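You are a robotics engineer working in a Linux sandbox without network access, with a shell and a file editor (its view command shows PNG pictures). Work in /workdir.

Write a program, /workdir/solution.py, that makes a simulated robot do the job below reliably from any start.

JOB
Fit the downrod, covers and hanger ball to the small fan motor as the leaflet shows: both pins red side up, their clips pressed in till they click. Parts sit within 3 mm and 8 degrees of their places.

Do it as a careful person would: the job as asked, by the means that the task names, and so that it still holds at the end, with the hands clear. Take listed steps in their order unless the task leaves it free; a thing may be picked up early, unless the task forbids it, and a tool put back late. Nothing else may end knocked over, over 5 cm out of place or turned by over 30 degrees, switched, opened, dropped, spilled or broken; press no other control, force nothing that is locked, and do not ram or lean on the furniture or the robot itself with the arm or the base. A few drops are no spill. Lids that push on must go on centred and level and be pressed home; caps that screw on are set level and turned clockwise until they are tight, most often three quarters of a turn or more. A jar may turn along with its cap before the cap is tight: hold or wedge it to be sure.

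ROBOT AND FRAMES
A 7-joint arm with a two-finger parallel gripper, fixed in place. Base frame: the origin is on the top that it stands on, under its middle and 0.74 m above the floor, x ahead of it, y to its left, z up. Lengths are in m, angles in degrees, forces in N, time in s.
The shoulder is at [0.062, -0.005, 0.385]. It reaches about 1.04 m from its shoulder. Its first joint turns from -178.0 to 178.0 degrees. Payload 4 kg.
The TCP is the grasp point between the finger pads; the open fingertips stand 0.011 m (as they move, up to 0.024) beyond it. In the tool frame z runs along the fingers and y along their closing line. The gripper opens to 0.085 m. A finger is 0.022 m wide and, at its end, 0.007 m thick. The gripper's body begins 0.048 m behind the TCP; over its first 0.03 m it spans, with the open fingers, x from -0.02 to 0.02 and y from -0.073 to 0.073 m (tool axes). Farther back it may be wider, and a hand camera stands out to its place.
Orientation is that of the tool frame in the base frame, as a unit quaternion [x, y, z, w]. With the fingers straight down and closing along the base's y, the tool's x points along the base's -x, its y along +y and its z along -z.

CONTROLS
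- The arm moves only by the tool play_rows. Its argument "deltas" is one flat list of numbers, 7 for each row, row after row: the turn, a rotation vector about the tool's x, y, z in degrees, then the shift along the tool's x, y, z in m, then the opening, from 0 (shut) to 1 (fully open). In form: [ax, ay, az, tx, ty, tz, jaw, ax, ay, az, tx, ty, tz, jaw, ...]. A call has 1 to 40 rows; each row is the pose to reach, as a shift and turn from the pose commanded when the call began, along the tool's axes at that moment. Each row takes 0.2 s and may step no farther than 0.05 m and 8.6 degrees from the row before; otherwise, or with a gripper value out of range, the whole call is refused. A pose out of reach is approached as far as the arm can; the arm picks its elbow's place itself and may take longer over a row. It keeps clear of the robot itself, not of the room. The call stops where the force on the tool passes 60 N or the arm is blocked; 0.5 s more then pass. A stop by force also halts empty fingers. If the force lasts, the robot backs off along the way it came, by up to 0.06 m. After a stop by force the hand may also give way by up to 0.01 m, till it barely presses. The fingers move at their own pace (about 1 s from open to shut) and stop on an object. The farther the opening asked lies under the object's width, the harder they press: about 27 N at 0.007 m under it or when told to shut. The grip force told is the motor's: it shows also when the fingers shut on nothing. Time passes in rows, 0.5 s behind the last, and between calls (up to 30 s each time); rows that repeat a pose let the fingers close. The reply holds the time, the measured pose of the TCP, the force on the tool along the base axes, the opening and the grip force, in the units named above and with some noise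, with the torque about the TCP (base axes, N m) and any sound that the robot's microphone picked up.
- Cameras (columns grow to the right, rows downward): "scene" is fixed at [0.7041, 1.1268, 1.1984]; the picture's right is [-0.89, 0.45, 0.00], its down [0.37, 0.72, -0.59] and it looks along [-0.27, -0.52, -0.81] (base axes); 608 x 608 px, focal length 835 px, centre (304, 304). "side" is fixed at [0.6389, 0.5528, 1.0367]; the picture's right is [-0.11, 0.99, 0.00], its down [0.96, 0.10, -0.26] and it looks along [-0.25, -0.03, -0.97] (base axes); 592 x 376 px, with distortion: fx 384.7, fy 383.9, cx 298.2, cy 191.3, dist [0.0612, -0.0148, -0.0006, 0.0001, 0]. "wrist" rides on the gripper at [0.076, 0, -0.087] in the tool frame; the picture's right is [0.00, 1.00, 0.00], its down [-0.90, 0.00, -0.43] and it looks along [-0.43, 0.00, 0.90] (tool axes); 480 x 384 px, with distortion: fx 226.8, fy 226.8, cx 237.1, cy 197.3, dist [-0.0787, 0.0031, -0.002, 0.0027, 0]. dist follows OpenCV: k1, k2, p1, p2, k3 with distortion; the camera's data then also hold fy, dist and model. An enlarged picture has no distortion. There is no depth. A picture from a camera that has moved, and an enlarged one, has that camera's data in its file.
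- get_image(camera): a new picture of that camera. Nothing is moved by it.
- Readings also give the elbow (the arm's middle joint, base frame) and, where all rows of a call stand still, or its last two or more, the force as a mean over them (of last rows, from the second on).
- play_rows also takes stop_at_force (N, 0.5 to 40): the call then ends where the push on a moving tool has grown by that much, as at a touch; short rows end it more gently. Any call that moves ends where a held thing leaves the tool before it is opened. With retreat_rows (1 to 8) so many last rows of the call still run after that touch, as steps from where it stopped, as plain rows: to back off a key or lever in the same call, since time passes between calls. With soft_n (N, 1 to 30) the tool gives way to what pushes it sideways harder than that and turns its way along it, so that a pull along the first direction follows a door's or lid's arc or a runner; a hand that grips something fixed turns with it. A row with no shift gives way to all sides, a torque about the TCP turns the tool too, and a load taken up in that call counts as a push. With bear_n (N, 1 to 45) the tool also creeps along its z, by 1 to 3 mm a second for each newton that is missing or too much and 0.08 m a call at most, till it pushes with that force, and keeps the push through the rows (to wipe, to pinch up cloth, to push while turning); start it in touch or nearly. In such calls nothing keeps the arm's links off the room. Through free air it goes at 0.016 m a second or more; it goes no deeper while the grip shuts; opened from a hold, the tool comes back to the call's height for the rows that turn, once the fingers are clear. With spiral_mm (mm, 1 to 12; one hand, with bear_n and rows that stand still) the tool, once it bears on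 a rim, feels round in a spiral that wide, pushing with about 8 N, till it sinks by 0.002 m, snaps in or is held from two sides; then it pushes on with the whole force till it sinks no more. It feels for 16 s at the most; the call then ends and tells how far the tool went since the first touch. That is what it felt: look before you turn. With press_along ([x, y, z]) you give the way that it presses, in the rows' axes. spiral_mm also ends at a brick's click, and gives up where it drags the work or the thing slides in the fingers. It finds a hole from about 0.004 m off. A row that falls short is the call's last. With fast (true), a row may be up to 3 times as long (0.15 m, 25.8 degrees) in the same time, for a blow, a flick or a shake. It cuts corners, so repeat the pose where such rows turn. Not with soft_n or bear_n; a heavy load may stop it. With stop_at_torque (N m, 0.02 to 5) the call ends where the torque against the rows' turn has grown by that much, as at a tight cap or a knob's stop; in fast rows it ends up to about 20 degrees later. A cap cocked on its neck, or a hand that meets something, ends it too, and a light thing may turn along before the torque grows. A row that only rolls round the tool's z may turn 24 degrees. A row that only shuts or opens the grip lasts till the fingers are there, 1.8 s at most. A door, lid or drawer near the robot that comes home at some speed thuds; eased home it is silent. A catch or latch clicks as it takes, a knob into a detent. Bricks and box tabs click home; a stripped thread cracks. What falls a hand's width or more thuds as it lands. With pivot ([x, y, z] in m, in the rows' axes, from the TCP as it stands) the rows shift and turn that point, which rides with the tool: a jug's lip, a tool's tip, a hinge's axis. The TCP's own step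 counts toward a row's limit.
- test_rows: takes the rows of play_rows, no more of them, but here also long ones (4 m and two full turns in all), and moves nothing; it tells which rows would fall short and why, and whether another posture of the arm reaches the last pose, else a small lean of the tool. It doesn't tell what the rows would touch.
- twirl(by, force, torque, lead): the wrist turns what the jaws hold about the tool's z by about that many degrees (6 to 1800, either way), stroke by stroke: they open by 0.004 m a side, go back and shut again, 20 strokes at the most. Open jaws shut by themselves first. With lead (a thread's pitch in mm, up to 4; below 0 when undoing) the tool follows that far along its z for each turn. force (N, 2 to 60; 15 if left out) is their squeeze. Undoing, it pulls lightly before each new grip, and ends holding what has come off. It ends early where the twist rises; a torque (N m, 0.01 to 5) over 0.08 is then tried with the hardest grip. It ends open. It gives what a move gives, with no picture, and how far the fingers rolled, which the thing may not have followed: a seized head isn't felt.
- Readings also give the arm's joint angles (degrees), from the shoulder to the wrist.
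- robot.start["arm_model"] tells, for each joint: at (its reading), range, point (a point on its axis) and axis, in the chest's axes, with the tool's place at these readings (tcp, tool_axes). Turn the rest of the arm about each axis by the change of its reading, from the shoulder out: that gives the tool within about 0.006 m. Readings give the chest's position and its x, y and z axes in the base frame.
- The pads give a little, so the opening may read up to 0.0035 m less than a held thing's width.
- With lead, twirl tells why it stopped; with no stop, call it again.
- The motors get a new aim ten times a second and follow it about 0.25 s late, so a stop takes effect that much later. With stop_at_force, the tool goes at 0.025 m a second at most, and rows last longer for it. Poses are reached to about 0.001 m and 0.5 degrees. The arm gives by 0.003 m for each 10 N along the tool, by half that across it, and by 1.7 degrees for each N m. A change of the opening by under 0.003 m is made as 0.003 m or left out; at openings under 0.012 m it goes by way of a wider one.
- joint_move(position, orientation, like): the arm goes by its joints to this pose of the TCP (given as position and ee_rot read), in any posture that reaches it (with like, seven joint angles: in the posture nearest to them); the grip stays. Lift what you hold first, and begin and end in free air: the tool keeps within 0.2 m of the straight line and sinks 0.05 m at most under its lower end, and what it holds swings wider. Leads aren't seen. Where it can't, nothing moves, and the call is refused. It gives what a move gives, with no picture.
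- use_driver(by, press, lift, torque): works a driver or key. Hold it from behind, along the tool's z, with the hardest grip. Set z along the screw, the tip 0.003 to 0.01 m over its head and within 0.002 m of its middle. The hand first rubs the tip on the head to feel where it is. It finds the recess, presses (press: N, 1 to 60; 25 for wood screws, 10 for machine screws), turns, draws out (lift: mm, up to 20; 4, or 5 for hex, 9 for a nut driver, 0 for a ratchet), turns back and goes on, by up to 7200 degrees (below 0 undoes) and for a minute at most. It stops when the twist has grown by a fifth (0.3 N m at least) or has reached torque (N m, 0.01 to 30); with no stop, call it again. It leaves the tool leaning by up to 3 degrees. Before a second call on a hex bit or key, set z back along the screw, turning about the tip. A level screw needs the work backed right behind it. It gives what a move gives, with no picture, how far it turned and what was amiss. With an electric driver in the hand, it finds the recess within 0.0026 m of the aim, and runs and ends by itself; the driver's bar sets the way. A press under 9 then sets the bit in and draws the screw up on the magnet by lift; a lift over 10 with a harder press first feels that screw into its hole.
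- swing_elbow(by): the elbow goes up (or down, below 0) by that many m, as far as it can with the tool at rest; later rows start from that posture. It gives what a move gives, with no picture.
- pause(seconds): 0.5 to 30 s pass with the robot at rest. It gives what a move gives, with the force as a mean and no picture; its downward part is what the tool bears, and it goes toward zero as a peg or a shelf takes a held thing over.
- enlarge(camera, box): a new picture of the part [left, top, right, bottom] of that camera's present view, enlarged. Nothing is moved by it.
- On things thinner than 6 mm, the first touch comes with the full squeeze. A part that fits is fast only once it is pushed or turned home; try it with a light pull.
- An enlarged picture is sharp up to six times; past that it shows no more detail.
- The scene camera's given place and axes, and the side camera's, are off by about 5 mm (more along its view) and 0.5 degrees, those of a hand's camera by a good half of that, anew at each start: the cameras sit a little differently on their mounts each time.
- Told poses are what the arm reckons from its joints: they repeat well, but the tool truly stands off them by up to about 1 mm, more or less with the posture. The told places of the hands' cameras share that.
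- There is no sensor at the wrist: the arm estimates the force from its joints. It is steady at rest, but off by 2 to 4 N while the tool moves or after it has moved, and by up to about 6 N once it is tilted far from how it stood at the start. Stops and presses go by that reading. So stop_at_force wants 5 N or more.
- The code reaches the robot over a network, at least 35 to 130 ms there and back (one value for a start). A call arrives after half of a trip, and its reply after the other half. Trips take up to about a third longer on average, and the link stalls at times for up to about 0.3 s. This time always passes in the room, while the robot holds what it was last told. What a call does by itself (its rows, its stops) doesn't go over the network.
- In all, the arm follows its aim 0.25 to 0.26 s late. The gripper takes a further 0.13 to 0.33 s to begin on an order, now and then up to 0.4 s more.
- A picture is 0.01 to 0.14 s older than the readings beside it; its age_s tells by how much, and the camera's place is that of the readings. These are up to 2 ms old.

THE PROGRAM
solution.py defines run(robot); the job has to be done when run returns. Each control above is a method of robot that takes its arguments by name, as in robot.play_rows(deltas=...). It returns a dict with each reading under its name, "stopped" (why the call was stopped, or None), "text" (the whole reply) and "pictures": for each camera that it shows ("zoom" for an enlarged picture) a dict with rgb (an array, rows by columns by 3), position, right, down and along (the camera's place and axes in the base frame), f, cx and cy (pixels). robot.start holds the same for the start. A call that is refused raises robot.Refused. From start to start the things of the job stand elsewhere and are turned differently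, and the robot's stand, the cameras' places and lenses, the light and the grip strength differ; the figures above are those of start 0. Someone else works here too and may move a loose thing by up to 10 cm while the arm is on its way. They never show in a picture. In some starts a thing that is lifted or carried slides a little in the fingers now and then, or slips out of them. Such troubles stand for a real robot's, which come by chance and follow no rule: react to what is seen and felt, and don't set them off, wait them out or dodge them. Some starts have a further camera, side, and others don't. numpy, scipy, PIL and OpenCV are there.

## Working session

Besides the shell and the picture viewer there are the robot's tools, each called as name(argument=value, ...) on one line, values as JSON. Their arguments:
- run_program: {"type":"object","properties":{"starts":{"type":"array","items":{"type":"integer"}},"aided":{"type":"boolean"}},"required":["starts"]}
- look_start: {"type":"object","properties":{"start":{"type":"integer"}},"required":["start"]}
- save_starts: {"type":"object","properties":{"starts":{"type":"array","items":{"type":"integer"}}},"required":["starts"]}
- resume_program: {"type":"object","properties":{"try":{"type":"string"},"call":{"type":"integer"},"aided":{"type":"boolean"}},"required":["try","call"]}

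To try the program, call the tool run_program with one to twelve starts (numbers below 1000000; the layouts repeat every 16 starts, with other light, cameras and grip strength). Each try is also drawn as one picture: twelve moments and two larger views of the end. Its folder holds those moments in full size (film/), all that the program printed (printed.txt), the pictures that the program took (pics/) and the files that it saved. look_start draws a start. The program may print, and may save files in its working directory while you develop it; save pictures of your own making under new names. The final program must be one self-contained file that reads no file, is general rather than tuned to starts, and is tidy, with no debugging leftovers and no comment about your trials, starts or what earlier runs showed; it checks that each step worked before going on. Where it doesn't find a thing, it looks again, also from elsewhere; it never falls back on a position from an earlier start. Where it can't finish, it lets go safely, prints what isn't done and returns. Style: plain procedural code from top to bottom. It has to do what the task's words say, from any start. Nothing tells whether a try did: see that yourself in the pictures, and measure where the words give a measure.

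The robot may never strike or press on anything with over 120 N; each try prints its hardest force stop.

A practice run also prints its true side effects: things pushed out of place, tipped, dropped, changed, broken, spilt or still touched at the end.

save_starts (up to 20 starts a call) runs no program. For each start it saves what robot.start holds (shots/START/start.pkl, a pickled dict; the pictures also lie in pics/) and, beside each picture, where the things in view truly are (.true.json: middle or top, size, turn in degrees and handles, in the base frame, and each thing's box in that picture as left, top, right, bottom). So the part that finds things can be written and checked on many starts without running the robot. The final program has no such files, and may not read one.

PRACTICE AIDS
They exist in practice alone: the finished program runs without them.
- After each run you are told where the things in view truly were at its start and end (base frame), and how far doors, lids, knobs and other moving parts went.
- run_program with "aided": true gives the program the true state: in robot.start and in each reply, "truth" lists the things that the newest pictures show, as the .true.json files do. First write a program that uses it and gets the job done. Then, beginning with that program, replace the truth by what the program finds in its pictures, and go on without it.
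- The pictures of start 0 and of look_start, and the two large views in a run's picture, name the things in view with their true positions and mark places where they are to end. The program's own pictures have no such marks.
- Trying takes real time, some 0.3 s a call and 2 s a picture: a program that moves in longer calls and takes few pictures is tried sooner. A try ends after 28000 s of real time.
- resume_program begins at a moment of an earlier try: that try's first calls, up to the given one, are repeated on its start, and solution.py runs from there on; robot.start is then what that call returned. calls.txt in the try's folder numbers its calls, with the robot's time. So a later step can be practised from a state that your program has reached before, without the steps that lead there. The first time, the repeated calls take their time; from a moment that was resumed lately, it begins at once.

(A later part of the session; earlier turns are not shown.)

```bash
cd /workdir; cat src/h_fit.py
```

```text
# ---------------------------------------------------------------- places on the motor

# In the leaflet's order: what each part goes on, and its seat in that part's frame.
SEATS = {"rod": ("motor", (0, 0, 91)), "lower pin": ("motor", (SLEEVE, 0, LOWER_HOLE)),
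         "lower clip": ("lower pin", -PIN_HOLE * X - CLIP_PIVOT), "cover": ("rod", (0, 0, -9)), "ring": ("cover", (0, 0, 62)),
         "canopy": ("cover", (0, 0, 72)), "ball": ("rod", (0, 0, 104)), "upper pin": ("ball", (SLEEVE, 0, BALL_HOLE)),
         "upper clip": ("upper pin", -PIN_HOLE * X - CLIP_PIVOT)}
# Parts that are lined up with the motor however their hosts have turned, and the point of the host that they go by.
SQUARE_WITH_MOTOR = {"ball": (0, 0, 136), "upper pin": (0, 0, BALL_HOLE),
                     "lower clip": (-PIN_HOLE, 0, 0), "upper clip": (-PIN_HOLE, 0, 0)}
# How far from its seat a part is halted to be lined up, and from where on it has entered its way there.
HALTS = dict(rod=(62, 46, 40, 35), pin=(58, 51, 48.5, 46), clip=(24, 21, 18, 15.3), cover=(185, 168, 163, 112),
             ring=(120, 104, 36, 30), canopy=(110, 94, 24, 19), ball=(72, 60, 55, 51))
ENTRY = dict(rod=32, pin=42, clip=12, cover=160, ring=99, canopy=89, ball=48)
# The point of a part to look at while it is fitted, and how much round it.
FOCUS = dict(rod=((0, 0, 10), 110), pin=((-30, 0, 0), 90), clip=((0, 3, 12), 55), cover=((0, 0, 45), 150),
             ring=((0, 0, 0), 100), canopy=((0, 0, 20), 150), ball=((0, 0, 15), 100))
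# How far a fitted part may have shifted since it was last seen.
PLAY = dict(rod=(0.2, 0.2, 0.2, 0.6, 0.6, 1), pin=(0.8, 0.3, 0.3, 2.5, 0.6, 0.6), clip=(1, 1, 1.5, 3, 3, 4),
            cover=(0.6, 0.6, 0.5, 0.6, 0.6, 1), ring=(0.6, 0.6, 1, 1, 1, 1), canopy=(0.8, 0.8, 1, 1, 1, 1),
            ball=(0.8, 0.8, 0.3, 0.5, 0.5, 0.7))
IN_THE_FINGERS = np.array([1.5, 0.4, 1.5, 1.5, 3, 1.5])


def way_out(name):
    """The direction, in the part's frame, from which it is pushed to its seat."""
    return X if kind(name) == "pin" else Z


def seat_of(name, short=0.0):
    """Where a part is to end, or so far short of that."""
    host, place = SEATS[name]
    T = things[host]["T"]
    if name in SQUARE_WITH_MOTOR:
        point, motor = SQUARE_WITH_MOTOR[name], things["motor"]["T"]
        T = shift(carry(T, point) - carry(motor, point)) @ motor
    return T @ shift(place + short * way_out(name))


def off_seat(name):
    return inverse(seat_of(name)) @ pose_of(name)


def misfit(name):
    """How far a part is short of its seat, how far beside the way to it, and by how much it is turned."""
    D = off_seat(name)
    short = float(D[:3, 3] @ way_out(name))
    angle = angle_between(D[:3, 2], Z) if things[name]["shape"].get("plain") else apart(D, np.eye(4))[1]
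    return short, float(np.linalg.norm(D[:3, 3] - short * way_out(name))), angle


def roll_of(name):
    """How far a pin or a clip is turned about the pin's axis."""
    return heading(off_seat(name)[1:3, 1])


def yaw_of(name):
    """How far a part is turned about the vertical."""
    return heading(off_seat(name)[:3, 0])


def is_seated(name):
    short, beside, angle = misfit(name)
    return np.hypot(short, beside) < 2.5 and angle < (4 if name in ("rod", "ball") else 6)


def is_entered(name):
    """Whether the part is so far on its way that it can only be moved along it."""
    short, beside, _ = misfit(name)
    return -10 < short < ENTRY[kind(name)] and beside < 12


def lies_in_hole(name):
    """Whether this is a pin so far in that it can only slide and roll."""
    return kind(name) == "pin" and is_entered(name) and misfit(name)[0] < 30


def stands_in_pin(name):
    """Whether this is a clip that has been let go with its leg in the pin's hole, however the pin has rolled."""
    if kind(name) != "clip" or things[name]["held"] or things[name].get("lost"):
        return False
    *aside, along = carry(inverse(off_seat(name)), CLIP_PIVOT)
    return np.hypot(*aside) < 4 and 3 < along < 14


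def stands_askew(name):
    """Whether a clip is out of line with its pin, and it is still worth trying to square it."""
    thing = things[name]
    most, tries = (5, 4) if "clicked" in thing else (14, 2)
    return stands_in_pin(name) and abs(yaw_of(name)) > most and thing.get("squared", 0) < tries


def needs_pin_set(name):
    """Whether the pin has to be set right for this clip: it is not home, or it has rolled aside with the clip.

    The lower pin is out of sight later on, so it is left with the least roll."""
    thing, pin = things[name], SEATS[name][0]
    if not stands_in_pin(name):
        return not is_done(pin)
    most = 20 if "clicked" not in thing else 2.5 if pin == "lower pin" else 4.5
    return (misfit(pin)[0] > 2 or abs(roll_of(name)) > most) and thing.get("righted", 0) < 3


def is_done(name):
    thing = things[name]
    return not thing["held"] and not thing.get("lost") and ("clicked" in thing if kind(name) == "clip" else is_seated(name))


# ---------------------------------------------------------------- watching the part at hand

def hosts_of(name):
    """The fitted parts to measure along with this one, each allowed its play, and the motor if it is near."""
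    host = SEATS[name][0]
    free = [n for n in (host, "ball" if name == "upper clip" else "rod") if n not in ("motor", name)]
    for n in free:
        doubt(things[n], PLAY[kind(n)])
    return list(dict.fromkeys(free)), ["motor"] if name in ("rod", "lower pin", "lower clip", "cover") else []


def doubt_grip(body, way, spread):
    return doubt(body, spread, inverse(body["T"]) @ shift(way["pinch"]))


def rolled_guesses(name):
    """Ways in which a pin may lie in its hole."""
    thing, short = things[name], misfit(name)[0]
    frame = inverse(tool_now()) if thing["held"] else np.eye(4)
    poses = [frame @ seat_of(name, s) @ turn(X, roll) for s in {0, 6, 3 * round(short / 3)} for roll in range(0, 360, 15)]
    return [doubt(dict(T=T, shape=thing["shape"], held=thing["held"]), [3, 0.5, 0.5, 8, 1, 1]) for T in poses]


def standing_guesses(name, rolls):
    """Ways in which a clip may stand in its pin's hole. Its straight leg alone would pass for a clip seen edge-on."""
    poses = [seat_of(name, 0.5) @ turned_about(turn(Z, yaw), CLIP_PIVOT, turn(X, roll))
             for roll in rolls for yaw in range(-45, 46, 15)]
    return [doubt(dict(things[name], T=T), [1, 1, 1, 8, 4, 10], shift(CLIP_PIVOT)) for T in poses]


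def slid_guesses(name):
    """Ways in which the held part may have slid down or swung between the pads, or been squared up by them."""
    thing = things[name]
    pinch, down, starts = thing["way"]["pinch"], unit(-tool_now()[2, :3] * [1, 0, 1]), [thing["T"]]
    if kind(name) == "pin":
        face = max((side * thing["T"][:3, k] for k in (1, 2) for side in (1, -1)), key=lambda normal: normal[1])
        squared = turned_about(thing["T"], pinch, aligning(face, Y))
        starts = [squared, thing["T"]] if angle_between(face, Y) > 4 else [squared]
    poses = [shift(length * down) @ turned_about(T, pinch, turn(Y, angle))
             for T, angle, length in product(starts, range(-36, 37, 9), (0, 5, 10, 15))]
    return [doubt_grip(dict(T=T, shape=thing["shape"], held=True), thing["way"], 2 * IN_THE_FINGERS) for T in poses]


def finds_it_slid(name):
    """Looks whether the held part sits quite differently from what was thought, and if so takes note of that."""
    thing = things[name]
    views = both_cameras(middle_of(name), frame_size(thing["shape"]) + 30)
    before = best_fit(views, [thing], [thing], bystanders(), (0,))[0]
    quality, _, body = likeliest(views, name, rolled_guesses(name) if lies_in_hole(name) else slid_guesses(name))
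    if quality < max(SEEN, before + 0.04):
        return False
    thing.update(T=body["T"], anchor=body["T"], quality=0.0)
    return True


def sees_load(name, free=(), fixed=(), wider=0.0):
    """Measures how the held part sits in the fingers, together with the given things. Returns whether it is seen.

    The wrist camera alone tells little of a part's place between the pads: it only corrects what both cameras saw last."""
    thing, (point, size) = things[name], FOCUS[kind(name)]
    for again in (True, False):
        views = both_cameras(carry(pose_of(name), point), size + wider)
        wrist, scene = (share_in_sight(view, name) for view in views)
        if wrist + scene < 0.2:
            return True
        slack = 1.0 if scene > 0.2 else 0.1 if kind(name) == "clip" else 0.4
        thing["T"] = thing["T" if scene > 0.2 else "anchor"]
        doubt_grip(thing, thing["way"], IN_THE_FINGERS * [slack, 1, slack, 1, slack, 1])
        quality = observe(views, [name, *free], fixed)
        edge_on = kind(name) == "clip" and scene <= 0.2
        if quality > max(0.7, thing["quality"] - 0.07) or edge_on or not (again and finds_it_slid(name)):
            break
    thing.update(quality=quality, anchor=thing["T" if scene > 0.2 else "anchor"])
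    return quality > SEEN


def look_at_load(name, wider=0.0):
    """Measures the held part against what it is to go on."""
    if not sees_load(name, *hosts_of(name), wider):
        raise Trouble(f"the {name} is not seen in the fingers")


def has_slid(name):
    """Whether the part sits in the fingers too differently from the grip that was planned."""
    way = things[name]["way"]
    distance, angle = apart(*(T @ shift(way["pinch"]) for T in (way["T"], inverse(things[name]["T"]))))
    return distance > 3 or angle > 6


def follow_motor():
    """Measures whether the motor has slid on the board, by the lowest part that shows, and moves all on it along."""
    stack = ["motor"] + [n for n in SEATS if is_entered(n) and not things[n]["held"] and not things[n].get("lost")]
    lead, height = ("ball", 220) if "ball" in stack else ("rod", 215) if "cover" in stack else ("motor", 105)
    before = doubt_resting(things[lead], [2, 2, 0.02, 0.01, 0.01, 0.7 if lead == "motor" else 0.05])["T"]
    observe(both_cameras(carry(things["motor"]["T"], height * Z), 90), [lead])
    slid = things[lead]["T"] @ inverse(before)
    for name in stack:
        things[name]["T"] = slid @ (before if name == lead else things[name]["T"])


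def sees_in_place(name):
    """Measures a part that rests on the motor against what it rests on. Returns whether it is seen."""
    thing, spread = things[name], 3 * np.array(PLAY[kind(name)])
    views = both_cameras(middle_of(name), frame_size(thing["shape"]) + 25)
    if lies_in_hole(name) and (before := best_fit(views, [doubt(thing, spread)], [thing], bystanders(), (0,))[0]) < 0.75:
        quality, _, body = likeliest(views, name, rolled_guesses(name))
        if quality > before + 0.06:
            thing["T"] = body["T"]
    free, fixed = hosts_of(name)
    doubt(thing, spread)
    thing["quality"] = observe(views, [name, *free], fixed)
    return thing["quality"] > SEEN


def sees_standing(name):
    """Measures how a clip stands in its pin, which is also the best measure of the pin's roll. Returns whether it does."""
    thing, pin = things[name], SEATS[name][0]
    views = both_cameras(carry(seat_of(name), 18 * Z), 100)
    quality, _, body = likeliest(views, name, standing_guesses(name, (-10, 0, 10)))
    if quality < 0.8:
        quality, _, body = likeliest(views, name, standing_guesses(name, range(-110, 111, 10)))
    thing.update(T=body["T"], lost=quality < 0.7)
    if not stands_in_pin(name):
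        return False
    things[pin]["T"] = things[pin]["T"] @ turn(X, roll_of(name) - roll_of(pin) + (0 if "clicked" in thing else 5))
    free, fixed = hosts_of(name)
    doubt(thing, PLAY["clip"], shift(CLIP_PIVOT))
    thing["quality"] = observe(views, [name, *free], fixed)
    return stands_in_pin(name)


def look_at_resting(name):
    thing = things[name]
    if is_entered(name):
        sees_in_place(name)
    else:
        tilt = 4 if kind(name) == "pin" else 2
        doubt_resting(thing, [1, 1, 0.7, 2, 2, 2] if kind(name) == "clip" else [2, 2, 1, tilt, tilt, 3])
        thing["quality"] = observe(both_cameras(middle_of(name), frame_size(thing["shape"])), [name])
    if thing["quality"] < SEEN:
        thing["lost"] = True
        raise Trouble(f"the {name} is not seen where it was")


def inspect_pin(name):
    """Looks down on a pin in its hole for how far it is in and where its red face points."""
    look_from(carry(things[name]["T"], 5.5 * X), heading(seat_of(name)[:3, 0]), 0, 200)
    follow_motor()
    quality, _, body = likeliest(both_cameras(middle_of(name), 110), name, rolled_guesses(name))
    things[name].update(T=body["T"], lost=quality < SEEN)


def inspect_clip(name):
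    """Looks face-on at a clip that should stand in its pin. One that has clicked can't have left it."""
    for azimuth, lean in (0, 25), (35, 25), (-35, 5):
        look_from(carry(seat_of(name), 20 * Z), heading(-seat_of(name)[:3, 0]) + azimuth, lean, 190)
        follow_motor()
        if sees_standing(name):
            return
    pin, place = SEATS[name]
    things[name]["lost"] = True
    inspect_pin(pin)
    things[name].update(T=things[pin]["T"] @ shift(place), lost="clicked" not in things[name])


def look_at_fitted(name):
    """Measures a part that has been let go on the motor, if need be from other sides; if it is not there, it is lost."""
    thing, short = things[name], misfit(name)[0]
    sunk = shift(-short * seat_of(name)[:3, 2]) @ thing["T"]
    guesses = [thing["T"]] if kind(name) == "pin" or short < 1 else [sunk, thing["T"]]
    for azimuth in (None, 0, 90, -90):
        if azimuth is not None:
            look_from(middle_of(name), outward(middle_of(name)) + azimuth, -5, 260)
        for thing["T"] in guesses:
            thing["lost"] = not sees_in_place(name)
            if not thing["lost"]:
                return
    if lies_in_hole(name):
        inspect_pin(name)


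# ---------------------------------------------------------------- taking and laying down

def steer(name, pose, **how):
    """Moves the held part from where it is seen to be to the pose."""
    return glide(pose @ inverse(pose_of(name)) @ rig["aim"], **how)


def withdraw(distance=50.0):
    """Takes the open hand away by the clearest of a few straight ways."""
    back, closing = -rig["aim"][:3, 2], rig["aim"][:3, 1]

    def room(way):
        poses = [shift(way * h) @ tool_now() for h in (3, 7, 12, 20, 30, distance)]
        return sum(min(hand_room(T, rig["width"], ["table"]), 4) for T in poses) - 100 * (not in_reach(poses[-1], 3))

    inward = unit((rig["arm"]["points"][0] - rig["aim"][:3, 3]) * [1, 1, 0])
    ways = [Z, back, unit(back + Z), unit(back + 0.5 * inward), unit(Z + 0.5 * inward), unit(back - 0.5 * back[2] * Z)]
    way = max(ways, key=room)
    glide(shift(10 * unit(way - closing * (way @ closing))) @ rig["aim"], shift(way * distance) @ rig["aim"], pace=8)


def ready_jaws(opening):
    """Orders an opening for the empty hand, once nothing stands between the fingers or close beside them.

    The fingers would leave out a small change, so that is made by way of a wider opening."""
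< truncated lines 315-469 >
...g(name, way, things[name]["T"]), 12):
            return way, None, None
    return None


def follow_plan(name, way, goal, place):
    """Takes the part as planned, and lays it down again if that is the plan. Returns whether it is held ready to be fitted."""
    entered = is_entered(name)
    if goal:
        way = aimed(name, way, goal)
    if held():
        things[name].update(way=way, anchor=things[name]["T"])
    elif not pick(name, way):
        return False
    elif not entered:
        lift(name)
    if has_slid(name):
        return False
    if place is not None:
        lay_down(name, place)
    elif goal is None:
        put_aside(name)
    return goal is not None


def fetch(name):
    """Gets the part into a grip in which it can be fitted. Where there is none, it looks at the part anew, once."""
    looked_anew = False
    for _ in range(12):
        lost = [n for n, thing in things.items() if thing.get("lost")]
        if lost and not held():
            search(lost, [middle_of(n) for n in lost])
        plan = choose_plan(name)
        if plan is None and held():
            free_hand()
        elif plan is None and (looked_anew or is_entered(name)):
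            break
        elif plan is None:
            things[name]["lost"] = looked_anew = True
        elif follow_plan(name, *plan):
            return
    raise Impasse(f"there is no way to take the {name}")


# ---------------------------------------------------------------- fitting parts

def push(name, short, force, pace=1.5):
    """Pushes the held part on till it is so far short of its seat. Returns whether it met that force first."""
    way = seat_of(name)[:3, :3] @ way_out(name)
    return glide(shift(way * (short - misfit(name)[0])) @ rig["aim"], pace=pace, stop_at_force=force)


def shows_clip(name, stations):
    """Whether the scene camera sees the clip at the first of these stations, and the hand can go through them all."""
    tools = [seat_of(name) @ shift(station) @ inverse(things[name]["T"]) for station in stations]
    points = hand_points(rig["width"])
    if not can_stand(tools[0], 4) or any(clearance(carry(T, points)) < 3 for T in steps_through(tools, 8)):
        return False
    view = dict(make_view(rig["cameras"]["scene"], "scene"), tool=tools[0], links=links(postures(tools[0], rig["joints"])[0], 14))
    return share_in_sight(view, name) > 0.45


def stations_of(name):
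    """Where the part is halted on its way in, from its seat.

    A clip is first held where both cameras see it, the ball where it doesn't hide the rod from the wrist camera."""
    halts, tool = [short * way_out(name) for short in HALTS[kind(name)]], inverse(things[name]["T"])
    if name == "ball":
        beside = halts[0] - 45 * unit(tool[:3, 0] * [1, 1, 0])
        return [beside, *halts] if can_stand(seat_of(name) @ shift(beside) @ tool, 10) else halts
    if kind(name) != "clip":
        return halts
    beside = np.array([-30.0, 0, 44])
    farther = (0, 0, 40), (-40, 0, 0), (-30, -40, 40), (-40, 0, 60), (-80, -40, 40)
    ways = [[beside]] + [[beside + step, beside] for step in farther]
    return next((way for way in ways if shows_clip(name, way)), ways[0]) + halts


def bring_in(name):
    """Carries the held part to its way in and along that till it is about to enter. Returns False if it slides on the way."""
    stations = stations_of(name)
    travel(seat_of(name) @ shift(stations[0]) @ inverse(things[name]["T"]))
    follow_motor()
    for here, onward in zip(stations, stations[1:]):
        look_at_load(name, wider=2 * np.linalg.norm(np.cross(here, way_out(name))))
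        if has_slid(name) and not is_entered(name):
            return False
        if steer(name, seat_of(name) @ shift(onward), pace=3, stop_at_force=8):
            break
    return True


def roll_by(pin, degrees):
    """Turns the hand about the axis of the pin's hole."""
    head, axis, angles = pose_of(pin)[:3, 3], seat_of(pin)[:3, 0], np.linspace(0, degrees, 2 + int(abs(degrees) / 10))[1:]
    glide(*[turned_about(rig["aim"], head, turn(axis, angle)) for angle in angles], pace=1, stop_at_force=8)


def roll_upright(name):
    """Rolls the held pin in its hole till it stands as this grip is to leave it."""
    for _ in range(4):
        look_at_load(name)
        roll = roll_of(name) - things[name]["way"]["roll"]
        if abs(roll) < 1.5:
            return
        roll_by(name, -np.clip(0.95 * roll, -90, 90))


def slide_home(name):
    """Pushes the part to its seat; where it catches on an edge, eases it back and tries a little to the side.

    A pin goes in short strokes, since one that has caught pushes the motor along."""
    end, caught, tries, stood = things[name]["way"]["short"], np.inf, 0, things["motor"]["T"]
    length, beyond, slack, step = (8, 1.2, 2, 0.5) if kind(name) == "pin" else (200, 0.6, 3.5, 0.9)
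    for _ in range(40):
        left = misfit(name)[0]
        target = max(end - beyond, caught - length / 2 if left > caught else left - length)
        stopped = push(name, target, min(7 + tries / 2, 10))
        if kind(name) == "pin":
            follow_motor()
        look_at_load(name)
        left = misfit(name)[0]
        blocked = stopped or left > target + slack
        if left < end + slack + (3.5 if blocked else -0.8):
            return
        if blocked:
            push(name, left + (3 if stopped else 5), 15)
            if left < caught - 2:
                if kind(name) != "pin":
                    look_at_load(name)
                    steer(name, seat_of(name, misfit(name)[0]), pace=1, stop_at_force=12)
                line, tries = rig["aim"][:3, 3], 0
            if tries == len(sidesteps(name, step)) or apart(stood, things["motor"]["T"])[0] > 15:
                break
            axes = seat_of(name)[:3, :3]
            aside = ((line - rig["aim"][:3, 3]) @ axes + sidesteps(name, step)[tries]) * (1 - way_out(name))
            glide(shift(axes @ aside) @ rig["aim"], pace=1)
            caught, tries = left, tries + 1
    raise Trouble(f"the {name} does not slide home")


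def find_hole(name):
    """Sinks the clip's straight leg into the pin's hole."""
    for aside in sidesteps(name, 0.6)[:6]:
        push(name, min(misfit(name)[0], 5), 6, pace=0.8)
        look_at_load(name)
        short, beside, _ = misfit(name)
        if short < 8 and beside < 2.2:
            return
        if short < 11.5 or abs(roll_of(SEATS[name][0])) > 10:
            break
        push(name, HALTS["clip"][-2], 15)
        look_at_load(name)
        steer(name, seat_of(name, HALTS["clip"][-1]) @ shift(aside), pace=3, stop_at_force=8)
    raise Trouble(f"the {name} does not find the pin's hole")


def press_down(name, line, down, length):
    """Presses a clip in small steps, the tool going through a point and so far beyond it. Returns whether it was heard to snap.

    Under load the arm yields to the side, which would twist the clip; each step makes up for that."""
    bias, rig["heard"] = rig["force"], ""
    for _ in range(40):
        off = line - rig["tool"][:3, 3]
        if "snap" in rig["heard"] or np.linalg.norm(rig["force"] - bias) > 33 or -off @ down > length:
            break
        glide(shift(off + (1.2 - off @ down) * down) @ rig["aim"], pace=0.7)
    if "snap" in rig["heard"]:
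        things[name].update(clicked=True, righted=0, squared=0)
    return "clicked" in things[name]


def to_hole(name):
    """The level step that would bring a clip's tip to where it belongs, once the pin is fully home."""
    seat = seat_of(name) @ shift(-max(0.0, misfit(SEATS[name][0])[0] - 0.6), 0, 0)
    return -seat[:3, :2] @ (inverse(seat) @ pose_of(name))[:2, 3]


def best_reach(name, ways):
    """The best of these ways for the empty hand to come to a clip in its pin; a tight one only if there is no other."""
    goal = goals_for(name, 30)[0]
    for slack in (0, 1, 2, 3):
        for _, way in cheapest(ways, lambda way: way["cost"] + cost_of_fitting(name, dict(way, slack=slack), goal, {}), 8):
            return way
    raise Trouble(f"there is no way to reach the {name}")


def reach_for_clip(name, way, point, last):
    """Brings the empty fingers down to so high over a clip in its pin, lined up on this point of it.

    Returns where the tool would touch it."""
    def on_clip():
        return shift(carry(pose_of(name), point) - carry(seat_of(name), point)) @ seat_of(name) @ way["T"]

    ready_jaws(way["opening"])
    travel(shift(0, 0, 35) @ on_clip())
    for height, pace in (14, 2), (last, 0.8):
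        follow_motor()
        glide(shift(0, 0, height) @ on_clip() @ inverse(tool_now()) @ rig["aim"], pace=pace, stop_at_force=8)
    return (on_clip() @ inverse(rig["drift"]))[:3, 3]


def press_from_above(name):
    """Presses a clip that stands in its pin home with the fingertips, straight towards the pin's axis, or it would topple."""
    _, aside, up = carry(off_seat(name), CLIP_LOOP) - CLIP_PIVOT
    slant = -heading((up, aside))
    way, down = best_reach(name, fingertip_presses(slant)), -(seat_of(name) @ turn(X, slant))[:3, 2]
    snapped = press_down(name, reach_for_clip(name, way, CLIP_PIVOT, 3), down, 4.5)
    glide(shift(-12 * down) @ rig["tool"], pace=3)
    withdraw(40)
    if not snapped:
        raise Trouble(f"the {name} did not click")


def square_up(name):
    """Shuts the fingers on the loop of a clip that stands askew in its pin, and turns it into line."""
    thing, yaw = things[name], yaw_of(name)
    thing["squared"] = thing.get("squared", 0) + 1
    square = best_reach(name, loop_pinches())
    way = best_reach(name, [dict(square, T=turn(Z, a) @ square["T"], cost=20 * abs(a - yaw), yaw=a)
                            for a in np.linspace(yaw, 0, 6)])
    reach_for_clip(name, way, 24 * Z, 0)
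    set_jaws(0)
    glide(turned_about(rig["aim"], carry(thing["T"], 24 * Z), turn(Z, -way["yaw"])), pace=1, dwell=3, stop_at_force=8)
    thing.update(T=inverse(tool_now()) @ seat_of(name, misfit(name)[0]), held=True, gripped=rig["width"])
    let_go(name)


def right_pin(name):
    """Takes a clip's pin by its head and sets it right. A clip that stands in it goes along."""
    thing, pin, goes_along = things[name], SEATS[name][0], stands_in_pin(name)
    free_hand()
    before = things[pin]["T"]
    thing["righted"] = thing.get("righted", 0) + goes_along
    fetch(pin)
    fit_held(pin)
    if goes_along:
        thing["T"] = things[pin]["T"] @ inverse(before) @ thing["T"]


def click_home(name):
    """Presses the held clip into its pin and, if that has rolled the pin, rolls it back.

    A clip that slides up between the pads instead of clicking is left standing in the pin."""
    thing, pin = things[name], SEATS[name][0]
    find_hole(name)
    centring, down = to_hole(name), -seat_of(name)[:3, 2]
    unloaded, line = shift(centring) @ rig["aim"], rig["tool"][:3, 3] + centring
    snapped = press_down(name, line, down, misfit(name)[0] + 4.5)
    glide(shift(down * ((rig["tool"][:3, 3] - line) @ down + 0.3)) @ unloaded, pace=1.5)
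    off = line - rig["tool"][:3, 3]
    glide(shift(off - down * (off @ down)) @ rig["aim"], pace=0.7)
    for _ in range(3):
        if not sees_in_place(pin) or abs(roll_of(pin)) < 3.5:
            break
        roll_by(pin, -np.clip(0.9 * roll_of(pin), -5, 5))
    thing["T"] = inverse(tool_now()) @ seat_of(name, 0 if snapped else 1.2)


def fit_held(name):
    """Fits the part that is held, lets go and looks at it. Does nothing more if it slides on its way there."""
    if not is_entered(name):
        if not bring_in(name):
            return
    elif kind(name) == "pin":
        roll_upright(name)
    else:
        look_at_load(name)
        steer(name, seat_of(name, misfit(name)[0] + 0.5), pace=3, stop_at_force=8)
    if kind(name) == "clip":
        click_home(name)
    else:
        slide_home(name)
    let_go(name)
    if kind(name) != "clip":
        look_at_fitted(name)


def back_off(name):
    """Gets the hand away from the work. A part that would stay where it is on its way in is left there."""
    if not held():
        return withdraw()
    short, beside, _ = misfit(name)
    if is_entered(name) and dict(clip="clicked" in things[name], pin=short < 22).get(kind(name), True):
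        let_go(name)
    elif beside < 12 and short < HALTS[kind(name)][0]:
        push(name, HALTS[kind(name)][0], 15)


def free_hand():
    """Lets go of what is held, if anything: where it is, or else on the board."""
    if held():
        back_off(held())
    if held():
        put_aside(held())


def recover(name):
    """After trouble, backs off and looks at what may have been upset. A clip is kept in the fingers."""
    back_off(held() or name)
    if held() and kind(held()) != "clip":
        put_aside(held())
    if kind(name) != "clip":
        if not held() and is_entered(name):
            look_at_fitted(name)
    elif not held() and np.linalg.norm(off_seat(name)[:3, 3]) < 25:
        inspect_clip(name)
    elif lies_in_hole(SEATS[name][0]):
        inspect_pin(SEATS[name][0])


def work_on(name):
    """Does what the part, or for a clip its pin, needs next. Returns False if it needs nothing more."""
    if kind(name) == "clip" and needs_pin_set(name):
        right_pin(name)
    elif stands_askew(name):
        square_up(name)
    elif is_done(name):
        return False
    elif stands_in_pin(name):
        press_from_above(name)
    else:
        fetch(name)
        fit_held(name)
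    if stands_in_pin(name):
        inspect_clip(name)
    return True


def fit_part(name):
    """Works on the part till it is seen to be fitted; tries anew when something goes wrong."""
    troubled = False
    for _ in range(18):
        try:
            if troubled:
                recover(name)
            troubled = False
            if not work_on(name):
                return
        except Impasse:
            raise
        except Trouble as trouble:
            print(f"Trying again: {trouble}.")
            troubled = True
    raise Impasse(f"the {name} could not be fitted")


def survey():
    """Finds the kit, measures the cameras on it and finds the parts."""
    find_kit()
    calibrate()
    over(230, -50)
    calibrate_scene_camera()
    for name in ("lower clip", "upper clip"):
        things[name] = estimate(holder_poses(name)[0], PLAY["clip"], SHAPES["clip"])
    search(["cover", "canopy", "rod", "ball", "ring", "lower pin", "upper pin"])


def run(robot):
    set_up(robot)
    left = list(SEATS)
    try:
        survey()
        while left:
            fit_part(left[0])
            if not is_seated(name := left.pop(0)):
                print(f"The {name} is in, but does not seem to stand square.")
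    except (Trouble, robot.Refused) as trouble:
        print(f"Stopped: {trouble}. Not fitted: {', '.join(left)}.")
    with suppress(Trouble, robot.Refused):
        free_hand()
        glide(raised(rig["aim"], 60), stop_at_force=15)
```

```bash
cd /workdir; sed -n 310,472p src/h_fit.py
```

```text
def ready_jaws(opening):
    """Orders an opening for the empty hand, once nothing stands between the fingers or close beside them.

    The fingers would leave out a small change, so that is made by way of a wider opening."""
    openings = [opening + 8, opening] if 0.7 < abs(rig["width"] - opening) < 3.5 else [opening]
    for _ in range(5):
        if min(hand_room(tool_now(), width, ["table"]) for width in np.linspace(rig["width"], openings[0], 8)) > 5:
            break
        withdraw(35)
    for opening in openings:
        set_jaws(opening)


def let_go(name):
    """Opens the fingers and takes the hand away.

    For a clip they open no wider than the rod beside it allows, and leave it straight away from the pin, not to roll that."""
    thing = things[name]
    thing.update(T=pose_of(name), held=False)
    for opening in (5.5, 6.5, 8) if kind(name) == "clip" else (thing["way"]["opening"],):
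        if rig["width"] < thing["gripped"] + 2:
            set_jaws(opening)
    if stands_in_pin(name):
        glide(shift(thing["T"][:3, :3] @ [0, 4, 17]) @ rig["aim"], pace=3, stop_at_force=10)
    withdraw()


def as_gripped(name):
    """The pose in which a part is to be taken. A clip that leans in its block is set square, or it would jam there."""
    T = things[name]["T"]
    if kind(name) != "clip" or T[2, 2] < 0.95 or is_entered(name):
        return T
    across = kit()[:3, 0] * np.sign(kit()[:3, 0] @ T[:3, 0])
    return turned_about(T, carry(T, [0, 2.4, 5]), aligning(T[:3, 0], across))


def pick(name, way):
    """Comes down on the part and takes it. Returns False if it turns out not to lie as the grip needs it."""
    thing = things[name]
    if kind(name) == "clip":
        look_from(middle_of(name), heading(-thing["T"][:3, 0]), 25, 190)
        look_at_resting(name)
    ready_jaws(way["opening"])
    travel(above(thing["T"] @ way["T"], 45))
    for height in (15, 0):
        look_at_resting(name)
        if np.isinf(cost_of_taking(name, way, as_gripped(name), -0.8)):
            return False
        onto = as_gripped(name) @ way["T"]
        if glide(above(onto, height) @ inverse(tool_now()) @ rig["aim"], pace=3 if height else 1.5, stop_at_force=8):
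            raise Trouble(f"the hand met something on its way to the {name}")
    in_hand = shift((inverse(tool_now()) @ onto)[:3, 3] * [1, 0, 1]) @ inverse(way["T"])
    set_jaws(max(0.0, way["width"] - 8))
    if rig["width"] > way["width"] + 1:
        glide(rig["aim"], dwell=3)
    if not max(0.5, way["width"] - 4) < rig["width"] < way["width"] + 2.5:
        set_jaws(way["opening"])
        thing["lost"] = True
        raise Trouble(f"the fingers did not close on the {name}")
    thing.update(T=in_hand, anchor=in_hand, held=True, way=way, gripped=rig["width"])
    return True


def lift(name):
    """Lifts the part that was just taken; one that sticks is left where it is."""
    start = rig["aim"]
    if glide(shift(0, 0, 14) @ start, pace=2.5, stop_at_force=9 if kind(name) == "clip" else 20):
        glide(start, pace=2, stop_at_force=9)
        let_go(name)
        raise Trouble(f"the {name} sticks")
    glide(shift(0, 0, 30) @ start, raised(start, 45), pace=5)
    if not sees_load(name):
        raise Trouble(f"the {name} is not seen in the fingers")


def sidesteps(name, step):
    """Small steps to the sides of a part's way in, first across the edges of the cross holes."""
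    first = Z if kind(name) == "pin" else X
    return [step * k * side for k in (1, 2, 3) for side in (first, -first, Y, -Y)]


def lay_down(name, place):
    """Sets the held part down by feel, then looks how it has come to rest."""
    travel(shift(0, 0, 45) @ place @ inverse(things[name]["T"]))
    for height in (28, 14) if kind(name) in ("rod", "clip") else (6,):
        sees_load(name)
        steer(name, shift(0, 0, height) @ place, pace=4, stop_at_force=6)
    for aside in [0 * X] + sidesteps(name, 0.5):
        steer(name, shift(0, 0, -0.5) @ place @ shift(aside), pace=1.2, stop_at_force=6)
        if kind(name) != "clip" or pose_of(name)[2, 3] < place[2, 3] + 4:
            break
        steer(name, shift(0, 0, 13) @ place @ shift(aside), pace=2)
    let_go(name)
    if kind(name) != "clip":
        look_from(middle_of(name), outward(middle_of(name)), -10, 260)
        if not recognise(name, things[name]["T"], fallen=True):
            things[name]["lost"] = True


def put_aside(name):
    """Lays the held part down on an open spot: upright if the grip allows that, else as it hangs."""
    part, way = kind(name), present_grip(name)
    for gap, rest in product((0, 12), (rests(part)[0], grounded(part, pose_of(name)))):
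        for poses in places(name, rest) if clears_floor(part, shift(0, 0, gap) @ rest, way) else []:
            for _, place in cheapest(poses, lambda T: cost_of_taking(name, way, shift(0, 0, gap) @ T, -0.8), 18):
                return lay_down(name, shift(0, 0, gap) @ place)
    raise Impasse(f"there is no place to put the {name} down")


def goals_for(name, first, last=0.0):
    """The ways through which the part may go, from so far short of its seat to so far.

    A symmetric part may go in with a spin; a pin that lies rolled in its hole may be left with some of that roll."""
    options = [(0, 0, 0)]
    if things[name]["shape"].get("plain"):
        options = [(0, spin, 0) for spin in range(0, 360, 15)]
    elif name in ("rod", "ball"):
        options = [(abs(wrapped(spin - yaw_of(name))), spin, 0) for spin in (0, 180)]
    elif kind(name) == "pin" and is_entered(name):
        options += [(5 * abs(roll), 0, roll) for roll in range(-150, 151, 15) if abs(roll) < abs(roll_of(name)) - 20]
    stops = list(np.linspace(last, first, int((first - last) / 45) + 2))
    if kind(name) == "clip":
        stops.append(-2)
    return [dict(cost=cost, spin=spin, roll=roll, short=last,
                 poses=[seat_of(name, short) @ turn(Z, spin) @ turn(X, roll) for short in stops]) for cost, spin, roll in options]


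def aimed(name, way, goal):
    """The grip together with where it is to leave the part. A symmetric part's turn is counted from that goal."""
    thing, spin = things[name], turn(Z, goal["spin"])
    thing["T"] = thing["T"] @ inverse(spin)
    return dict(way, T=spin @ way["T"], short=goal["short"], roll=goal["roll"])


def exchange(name):
    """Names the other end of the rod its top, or gives the name of the first pin or clip to the second."""
    if name == "rod":
        things[name]["T"] = things[name]["T"] @ shift(0, 0, ROD_LENGTH) @ turn(Y, 180)
    else:
        twin = name.replace("lower", "upper")
        things[name], things[twin] = things[twin], things[name]


def choose_plan(name):
    """A grip, then either the goal to push the part to or the place to lay it down for a better grip.

    As a last resort there is neither: the part is just to be taken out of its corner."""
    if is_entered(name):
        rolled = kind(name) == "pin" and abs(roll_of(name)) > 5
        return plan_taking(name, goals_for(name, max(misfit(name)[0], 0)), False, rolling_grips() if rolled else ())
    choice = not things[name]["held"] and name in ("rod", "lower pin", "lower clip")
    for last, relay in product((0, 14) if kind(name) == "pin" else (0,), (False, True)):
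        for _ in range(1 + choice):
            if plan := plan_taking(name, goals_for(name, HALTS[kind(name)][0], last), relay):
                return plan
            if choice:
                exchange(name)
    if not things[name]["held"]:
        for _, way in cheapest(grips(kind(name)), lambda way: cost_of_taking(name, way, things[name]["T"]), 12):
            return way, None, None
    return None
```

```bash
cd /workdir; cat src/e_plan.py
```

```text
# ---------------------------------------------------------------- choosing grips

# How a part may rest on a level top, as turns about its y: first as it is needed, then ever farther from that.
TILTS = dict(rod=(0, 90), pin=(-6.6, 90), clip=(0, 90, -90), cover=(0, 96.5), ring=(0,), canopy=(0, 51, 180), ball=(0, 103, 180))


def kind(name):
    return name.split()[-1]


def grounded(part, T):
    """The part turned as T turns it, with its middle over the origin and its lowest point level with that."""
    middle = carry(T, SHAPES[part]["bound"][0])
    return shift(-middle[0], -middle[1], -carry(T, SHAPES[part]["skin"])[:, 2].min()) @ T


def rests(part):
    return [grounded(part, turn(Y, tilt)) for tilt in TILTS[part]]


def grip(rotation, point, across, depth, width, opening, cost=0.0, makeshift=False):
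    """A way to hold a part: the point, in the part's frame, lies so far across the pads and so deep between them.

    A makeshift grip only serves to bring the part to a better place."""
    pinch = np.array([across, 0, fingertip(width) - depth])
    return dict(T=shift(point) @ rotation @ shift(-pinch), pinch=pinch, width=width, opening=opening, cost=cost,
                makeshift=makeshift, tight=False)


def present_grip(name):
    """The grip in which the held part is seen to be."""
    return dict(things[name]["way"], T=inverse(things[name]["T"]), slack=1.0)


def head_grip(roll, side, lean, depth, skew=0, outward=0.0):
    """By two sides of a pin's head, the pads ending flush with it or so much farther out."""
    flush = 11 - (5 - depth * np.sin(np.radians(lean))) / np.cos(np.radians(lean))
    return grip(turn(X, roll) @ hand_turn(90 - 90 * side + skew, side * lean), (5.5 + outward, 0, 0), -side * flush * (lean >= 0),
                depth, (14 if roll % 180 else 12) + abs(skew) / 11, 24 + abs(skew) / 8,
                abs(lean) / 4 - 4 * depth + 5 * abs(skew) + 10 * outward, skew != 0)


def pin_grips():
    """By two sides of the head; by the head's ends, over the shank; or by the shank."""
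    ways = []
    for roll, side in product((0, 90, 180, 270), (1, -1)):
        for lean, depth, skew in product((-45, -35, -25, -12, 0, 10, 18, 25, 35, 50), (3, 1.5, 0, -1.5), (0, -25, 25)):
            ways.append(head_grip(roll, side, lean, depth, skew))
        for lean, across in product((0, 15, 25, 35, 45, 55, 65), (-9, -6, -1, 1, 6, 9)):
            ways.append(grip(turn(X, roll + (90 - lean if roll % 180 else lean)) @ hand_turn(90 * side), (5.5, 0, 0), across,
                             -4.3 if lean == 45 else -3.7, 11, 22, 20 + abs(lean - 40) / 2 + abs(across), True))
        for lean, low in product((-35, -45, -55), (-2.5, -1.5)):
            ways.append(grip(turn(X, roll) @ hand_turn(90 - 90 * side, side * lean), carry(turn(X, roll), (-21, 0, low)),
                             -11 * side, 0, 6, 20, 60 + low))
    for roll, side, lean, along, depth in product(range(0, 360, 15), (1, -1), (-40, -20, 0, 20, 40), (-14, -22, -32), (3, 1.2)):
        ways.append(grip(turn(X, roll) @ hand_turn(90 - 90 * side, side * lean), (along, 0, 0), 8 * side * np.sign(lean),
                         depth, 6, 16, 130 + abs(lean) / 2 - along - 5 * depth, True))
    return ways


def rolling_grips():
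    """By the outer end of the head of a pin in its hole, which leaves room to roll the hand with it.

    Such a pin can't pop out, so the pads need not be square to the head."""
    ways = []
    for aslant, lean, roll, side in product((0, 15, -15, 30, -30), (18, 25, 10, 35), (0, 90, 180, 270), (1, -1)):
        way = head_grip(roll, side, lean, 2.5, outward=3.5)
        ways.append(dict(way, T=turn(X, aslant) @ way["T"], width=way["width"] + abs(aslant) / 12, opening=21 + abs(aslant) / 10,
                         cost=way["cost"] + 3 * abs(aslant)))
    return ways


def clip_grips():
    """By the faces of the loop, with a corner of the pads, from the side to which it bulges."""
    ways = []
    for side, lean, y, z in product((1, -1), (0, 12, 25, 32, 40), (-6, -2, 1, 2.5, 3.5, 4.5, 5.5), (27, 29, 31, 32.5, 34)):
        way = grip(hand_turn(90 * side, side * lean), (0, y, z), -11 * side, 0, WIRE, 13)
        across, _, along = carry(inverse(way["T"]), SHAPES["clip"]["lines"][:, :3]).T
        ways.append(dict(way, cost=40 - np.sum((np.abs(across) < 11) & (along < fingertip(WIRE)))))
    return ways


def loop_pinches():
    """Ways to come down round the outer part of a clip's loop, for which there is room even beside the rod."""
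    return [grip(hand_turn(90 * side, side * lean), (0, y, 33), -11 * side, 0, 7, 7.5, 10 * y + lean / 3)
            for y, lean, side in product((4.5, 5.5, 6.5), (12, 25, 32, 40), (1, -1))]


def fingertip_presses(slant):
    """Ways to set the fingertips astride a clip's loop, which lies at this slant from the pin's axis.

    A narrow gap holds the loop without wedging it round."""
    ways = [grip(hand_turn(90 + 90 * side, side * lean), 41.1 * Z, -across * side, 0, 5, 5, 3 * lean + across + 6 * (side < 0))
            for lean, across, side in product((0, 4, 7, 10, 14), (0, 4, 7), (1, -1))]
    return [dict(way, T=turned_about(way["T"], CLIP_PIVOT, turn(X, slant))) for way in ways]


@cache
def grips(part):
    """The ways to hold a part, the best first. Tight ones, for want of room, open less and go nearer to things."""
    around, steep, across = range(0, 360, 15), (-55, -45, -35, 35, 45), (-115, -90, -65, 65, 90, 115)
    if part == "rod":
        ways = [grip(hand_turn(a, lean), (0, 0, 136), 0, 12, 21.3, 40, abs(lean) + abs(wrapped(a, 180)) / 3)
                for a in around for lean in (0, -12, -24)]
        ways += [grip(hand_turn(a, lean), (0, 0, 128), 0, 1.5, 21.3, 36, 90) for a in range(0, 360, 5) for lean in steep]
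        ways += [grip(hand_turn(a, lean), (0, 0, 76), 0, 3, 21.3, 36, 150, True) for a in range(0, 360, 10) for lean in across]
    elif part == "ball":
        ways = [grip(hand_turn(a, lean), (0, 0, 41), 0, 11, 32, 50, abs(lean)) for a in around for lean in (0, -12, -24)]
        ways += [grip(hand_turn(a, lean), (0, 0, 39), 0, 6, 32, 50, 40 + abs(lean)) for a in around for lean in steep]
        ways += [grip(hand_turn(a, lean), (0, 0, 17), 0, 4, 45.5, 64, 200, True) for a in around for lean in (-135, -145, 135, 145)]
        ways += [grip(hand_turn(a, lean), (0, 0, 33), 0, 5, 32, 50, 150, True) for a in around for lean in across]
    elif part == "cover":
        ways = [grip(hand_turn(a, lean), (0, 0, 74.5), -4, 8, 36, 56, abs(lean + 42)) for a in around for lean in (-42, -50)]
        ways += [grip(hand_turn(a, lean), (0, 0, 75), 0, 5, 36, 56, 150, True) for a in around for lean in across]
    elif part == "ring":
        ways = [grip(hand_turn(a, lean), (0, 0, 2), -10.5, 0.5, 58, 76, abs(lean + 44)) for a in around for lean in (-44, -52)]
    elif part == "canopy":
        ways = [grip(turn(Z, a) @ turn(Y, 16) @ hand_turn(side, lean), carry(turn(Z, a), (56.5, 0, 45)), 0, 7, 3.8, 20, abs(lean))
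                for a in around for side in (90, 270) for lean in (0, -15)]
    elif part == "clip":
        ways = clip_grips()
    else:
        ways = pin_grips()
    ways += [dict(way, opening=way["width"] + 6, cost=way["cost"] + 250, tight=True) for way in ways if part != "clip"]
    return sorted(ways, key=lambda way: way["cost"])


def floor_distance(part, T):
    """How far a part at T is off the board and the table; below zero, how deep it is in them."""
    points = carry(inverse(kit()) @ T, SHAPES[part]["skin"])
    return float(min(SHAPES["board"]["distance"](points).min(), points[:, 2].min()))


def hand_room(T, width, without):
    return clearance(carry(T, hand_shape(width)["skin"]), without)


def points_down(T):
    return T[2, 2] < -0.45


def above(T, height):
    """The tool's pose from which it comes down on T in the plane of its pads."""
    return shift(height * unit(Z - T[2, 1] * T[:3, 1])) @ T


def awkwardness(T):
    """How strained the arm's easiest posture is; much more near a pose to which no way was found before."""
    strains = [abs(q[2]) + 0.15 * abs(q[4]) + 0.15 * abs(q[6]) + 2 * max(0, 25 - q[3]) + np.abs(beyond_range(q, 15)).sum()
               for q in postures(T, rig["joints"])]
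    return min(strains, default=np.inf) + 300 * sum(sum(apart(T, pose)) < 20 for pose in rig["barred"])


def cost_of_taking(name, way, pose, margin=0.0):
    """How awkward it is for the open hand to come down on the part at this pose; infinite if it can't."""
    T = pose @ way["T"]
    if not (points_down(T) and in_reach(T, 6 + 3 * margin) and in_reach(above(T, 45), 6 + 3 * margin)):
        return np.inf
    gap, margin = floor_distance(kind(name), pose), margin - 0.6 * way["tight"]
    T = shift(0, 0, -gap * (abs(gap) < 2.5)) @ T   # a part that seems all but to touch the floor does
    clear = (min(hand_room(T, w, [name]) for w in (way["width"], way["opening"])) > 1.0 + margin
             and hand_room(T, way["opening"], [name, "board", "table"]) > 2.5 + margin
             and all(hand_room(above(T, h), way["opening"], [name]) > 4 + 3 * min(margin, 0) for h in range(15, 200, 18)))
    return way["cost"] + max(awkwardness(T), awkwardness(above(T, 45))) if clear else np.inf


def cheapest(options, cost, tries):
    """The first few options whose cost is finite, as pairs of cost and option, the cheapest first."""
    rated = ((c, option) for option in options if np.isfinite(c := cost(option)))
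    return sorted(islice(rated, tries), key=lambda pair: pair[0])


def cost_of_fitting(name, way, goal, known):
    """How awkward it is to bring the part through the goal's poses with this grip; infinite if it can't be done."""
    tools, slack = [pose @ way["T"] for pose in goal["poses"]], way.get("slack", 0.0)
    key = tuple(np.round(tools[0].ravel(), 2))
    if key not in known:
        clear = not way["makeshift"] and all(points_down(T) and in_reach(T, 6 - 3 * slack) for T in tools)
        clear = clear and all(hand_room(T, way["width"], [name]) > 0.6 - slack for T in tools)
        clear = clear and hand_room(tools[0], way["width"] + 3.5, [name]) > -0.7 - slack
        known[key] = max(awkwardness(T) for T in tools) if clear else np.inf
    return goal["cost"] + known[key]


def is_vacant(name, T):
    """Whether nothing else is known to be where this part would be."""
    column = carry(T, SHAPES[kind(name)]["bound"][0]) + np.outer(range(-8, 9, 4), Z)
    return clearance(column, [name, "board", "table", "holders"]) > 2


def holder_poses(name):
    """The poses that the part would have in the kit's holders for it, as far as these are empty."""
    poses = dict(rod=[shift(*ROD_HOLDER, BOARD_TOP) @ turn(Z, 25)], clip=[shift(x, y - 2.4, 13.7) for x, y in CLIP_BLOCKS])
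    return [kit() @ T for T in poses.get(kind(name), []) if is_vacant(name, kit() @ T)]


def free_spots(name):
    """Open places on the board, in easy reach, the roomiest first."""
    spots = []
    for x, y in product(range(-320, 321, 20), range(-140, 81, 20)):
        spot = carry(kit(), [x, y, BOARD_TOP])
        room = clearance(spot[None] + [0, 0, 12], [name, "board", "table"])
        far = np.linalg.norm((spot - rig["arm"]["points"][0])[:2]) / rig["arm"]["span"]
        if room > things[name]["shape"]["bound"][1] + 8:
            way_there = np.linalg.norm(spot - pose_of(name)[:3, 3])
            spots.append((min(room, 90) - 300 * max(0, abs(far - 0.72) - 0.1) - 0.05 * way_there, spot))
    apart_spots = []
    for _, spot in sorted(spots, key=lambda pair: -pair[0]):
        if all(np.linalg.norm(spot - other) > 55 for other in apart_spots):
            apart_spots.append(spot)
    return apart_spots


def places(name, rest):
    """For each spot, the poses in which the part may be laid down so. An upright rod or clip goes into its holder."""
    if kind(name) == "clip" and rest[2, 2] > 0.999:
        return [[T, turned_about(T, carry(T, [0, 2.4, 0]), turn(Z, 180))] for T in holder_poses(name)]
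    spots = [T[:3, 3] for T in holder_poses(name) if rest[2, 2] > 0.999] + free_spots(name)[:8]
    return [[shift(spot) @ turn(Z, yaw) @ rest for yaw in range(0, 360, 20)] for spot in spots]


def clears_floor(part, rest, way):
    T = rest @ way["T"]
    return points_down(T) and (part == "clip" or carry(T, hand_shape(way["opening"])["skin"])[:, 2].min() > 0.4)


def plan_taking(name, goals, relay=True, more_ways=()):
    """A grip and the goal that it leads to; or, failing that, a grip and a place to lay the part down first.

    A held part keeps its grip. Returns None if there is no plan."""
    part, pose, known = kind(name), pose_of(name), {}
    ways = sorted([*grips(part), *more_ways], key=lambda way: way["cost"])

    def best_goal(way):
        return min(((cost_of_fitting(name, way, goal, known), goal) for goal in goals), key=lambda pair: pair[0])

    def taking(at, rest, tries):
        """The grips that can take the part at a pose and then fit it or, given a rest, lay it down so."""
        in_hand = at is pose and things[name]["held"]

        def cost(way):
            if not points_down(at @ way["T"]) or rest is not None and not clears_floor(part, rest, way):
                return np.inf
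            onward = best_goal(way)[0] if rest is None else 0.0
            return onward if in_hand or np.isinf(onward) else onward + cost_of_taking(name, way, at)
        return cheapest([present_grip(name)] if in_hand else ways, cost, tries)

    for _, way in taking(pose, None, 24):
        return way, best_goal(way)[1], None
    if not relay or not any(np.isfinite(best_goal(way)[0]) for way in ways):
        return None
    upright, *fallen = rests(part)[:1 if part in ("rod", "clip") else 2]
    steps = [(upright, None), (grounded(part, pose), upright)]
    for rest, next_rest in steps + [step for T in fallen for step in ((T, upright), (grounded(part, pose), T))]:
        firsts = taking(pose, rest, 40)
        for poses in places(name, rest) if firsts else []:
            plans = []
            for place in poses:
                for cost, (first, way) in cheapest(firsts, lambda f: cost_of_taking(name, f[1], place, -0.8), 1):
                    plans += [(first + cost + onward, way, place) for onward, _ in taking(place, next_rest, 1)]
            if plans:
                _, way, place = min(plans, key=lambda plan: plan[0])
                return way, None, place
    return None
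```

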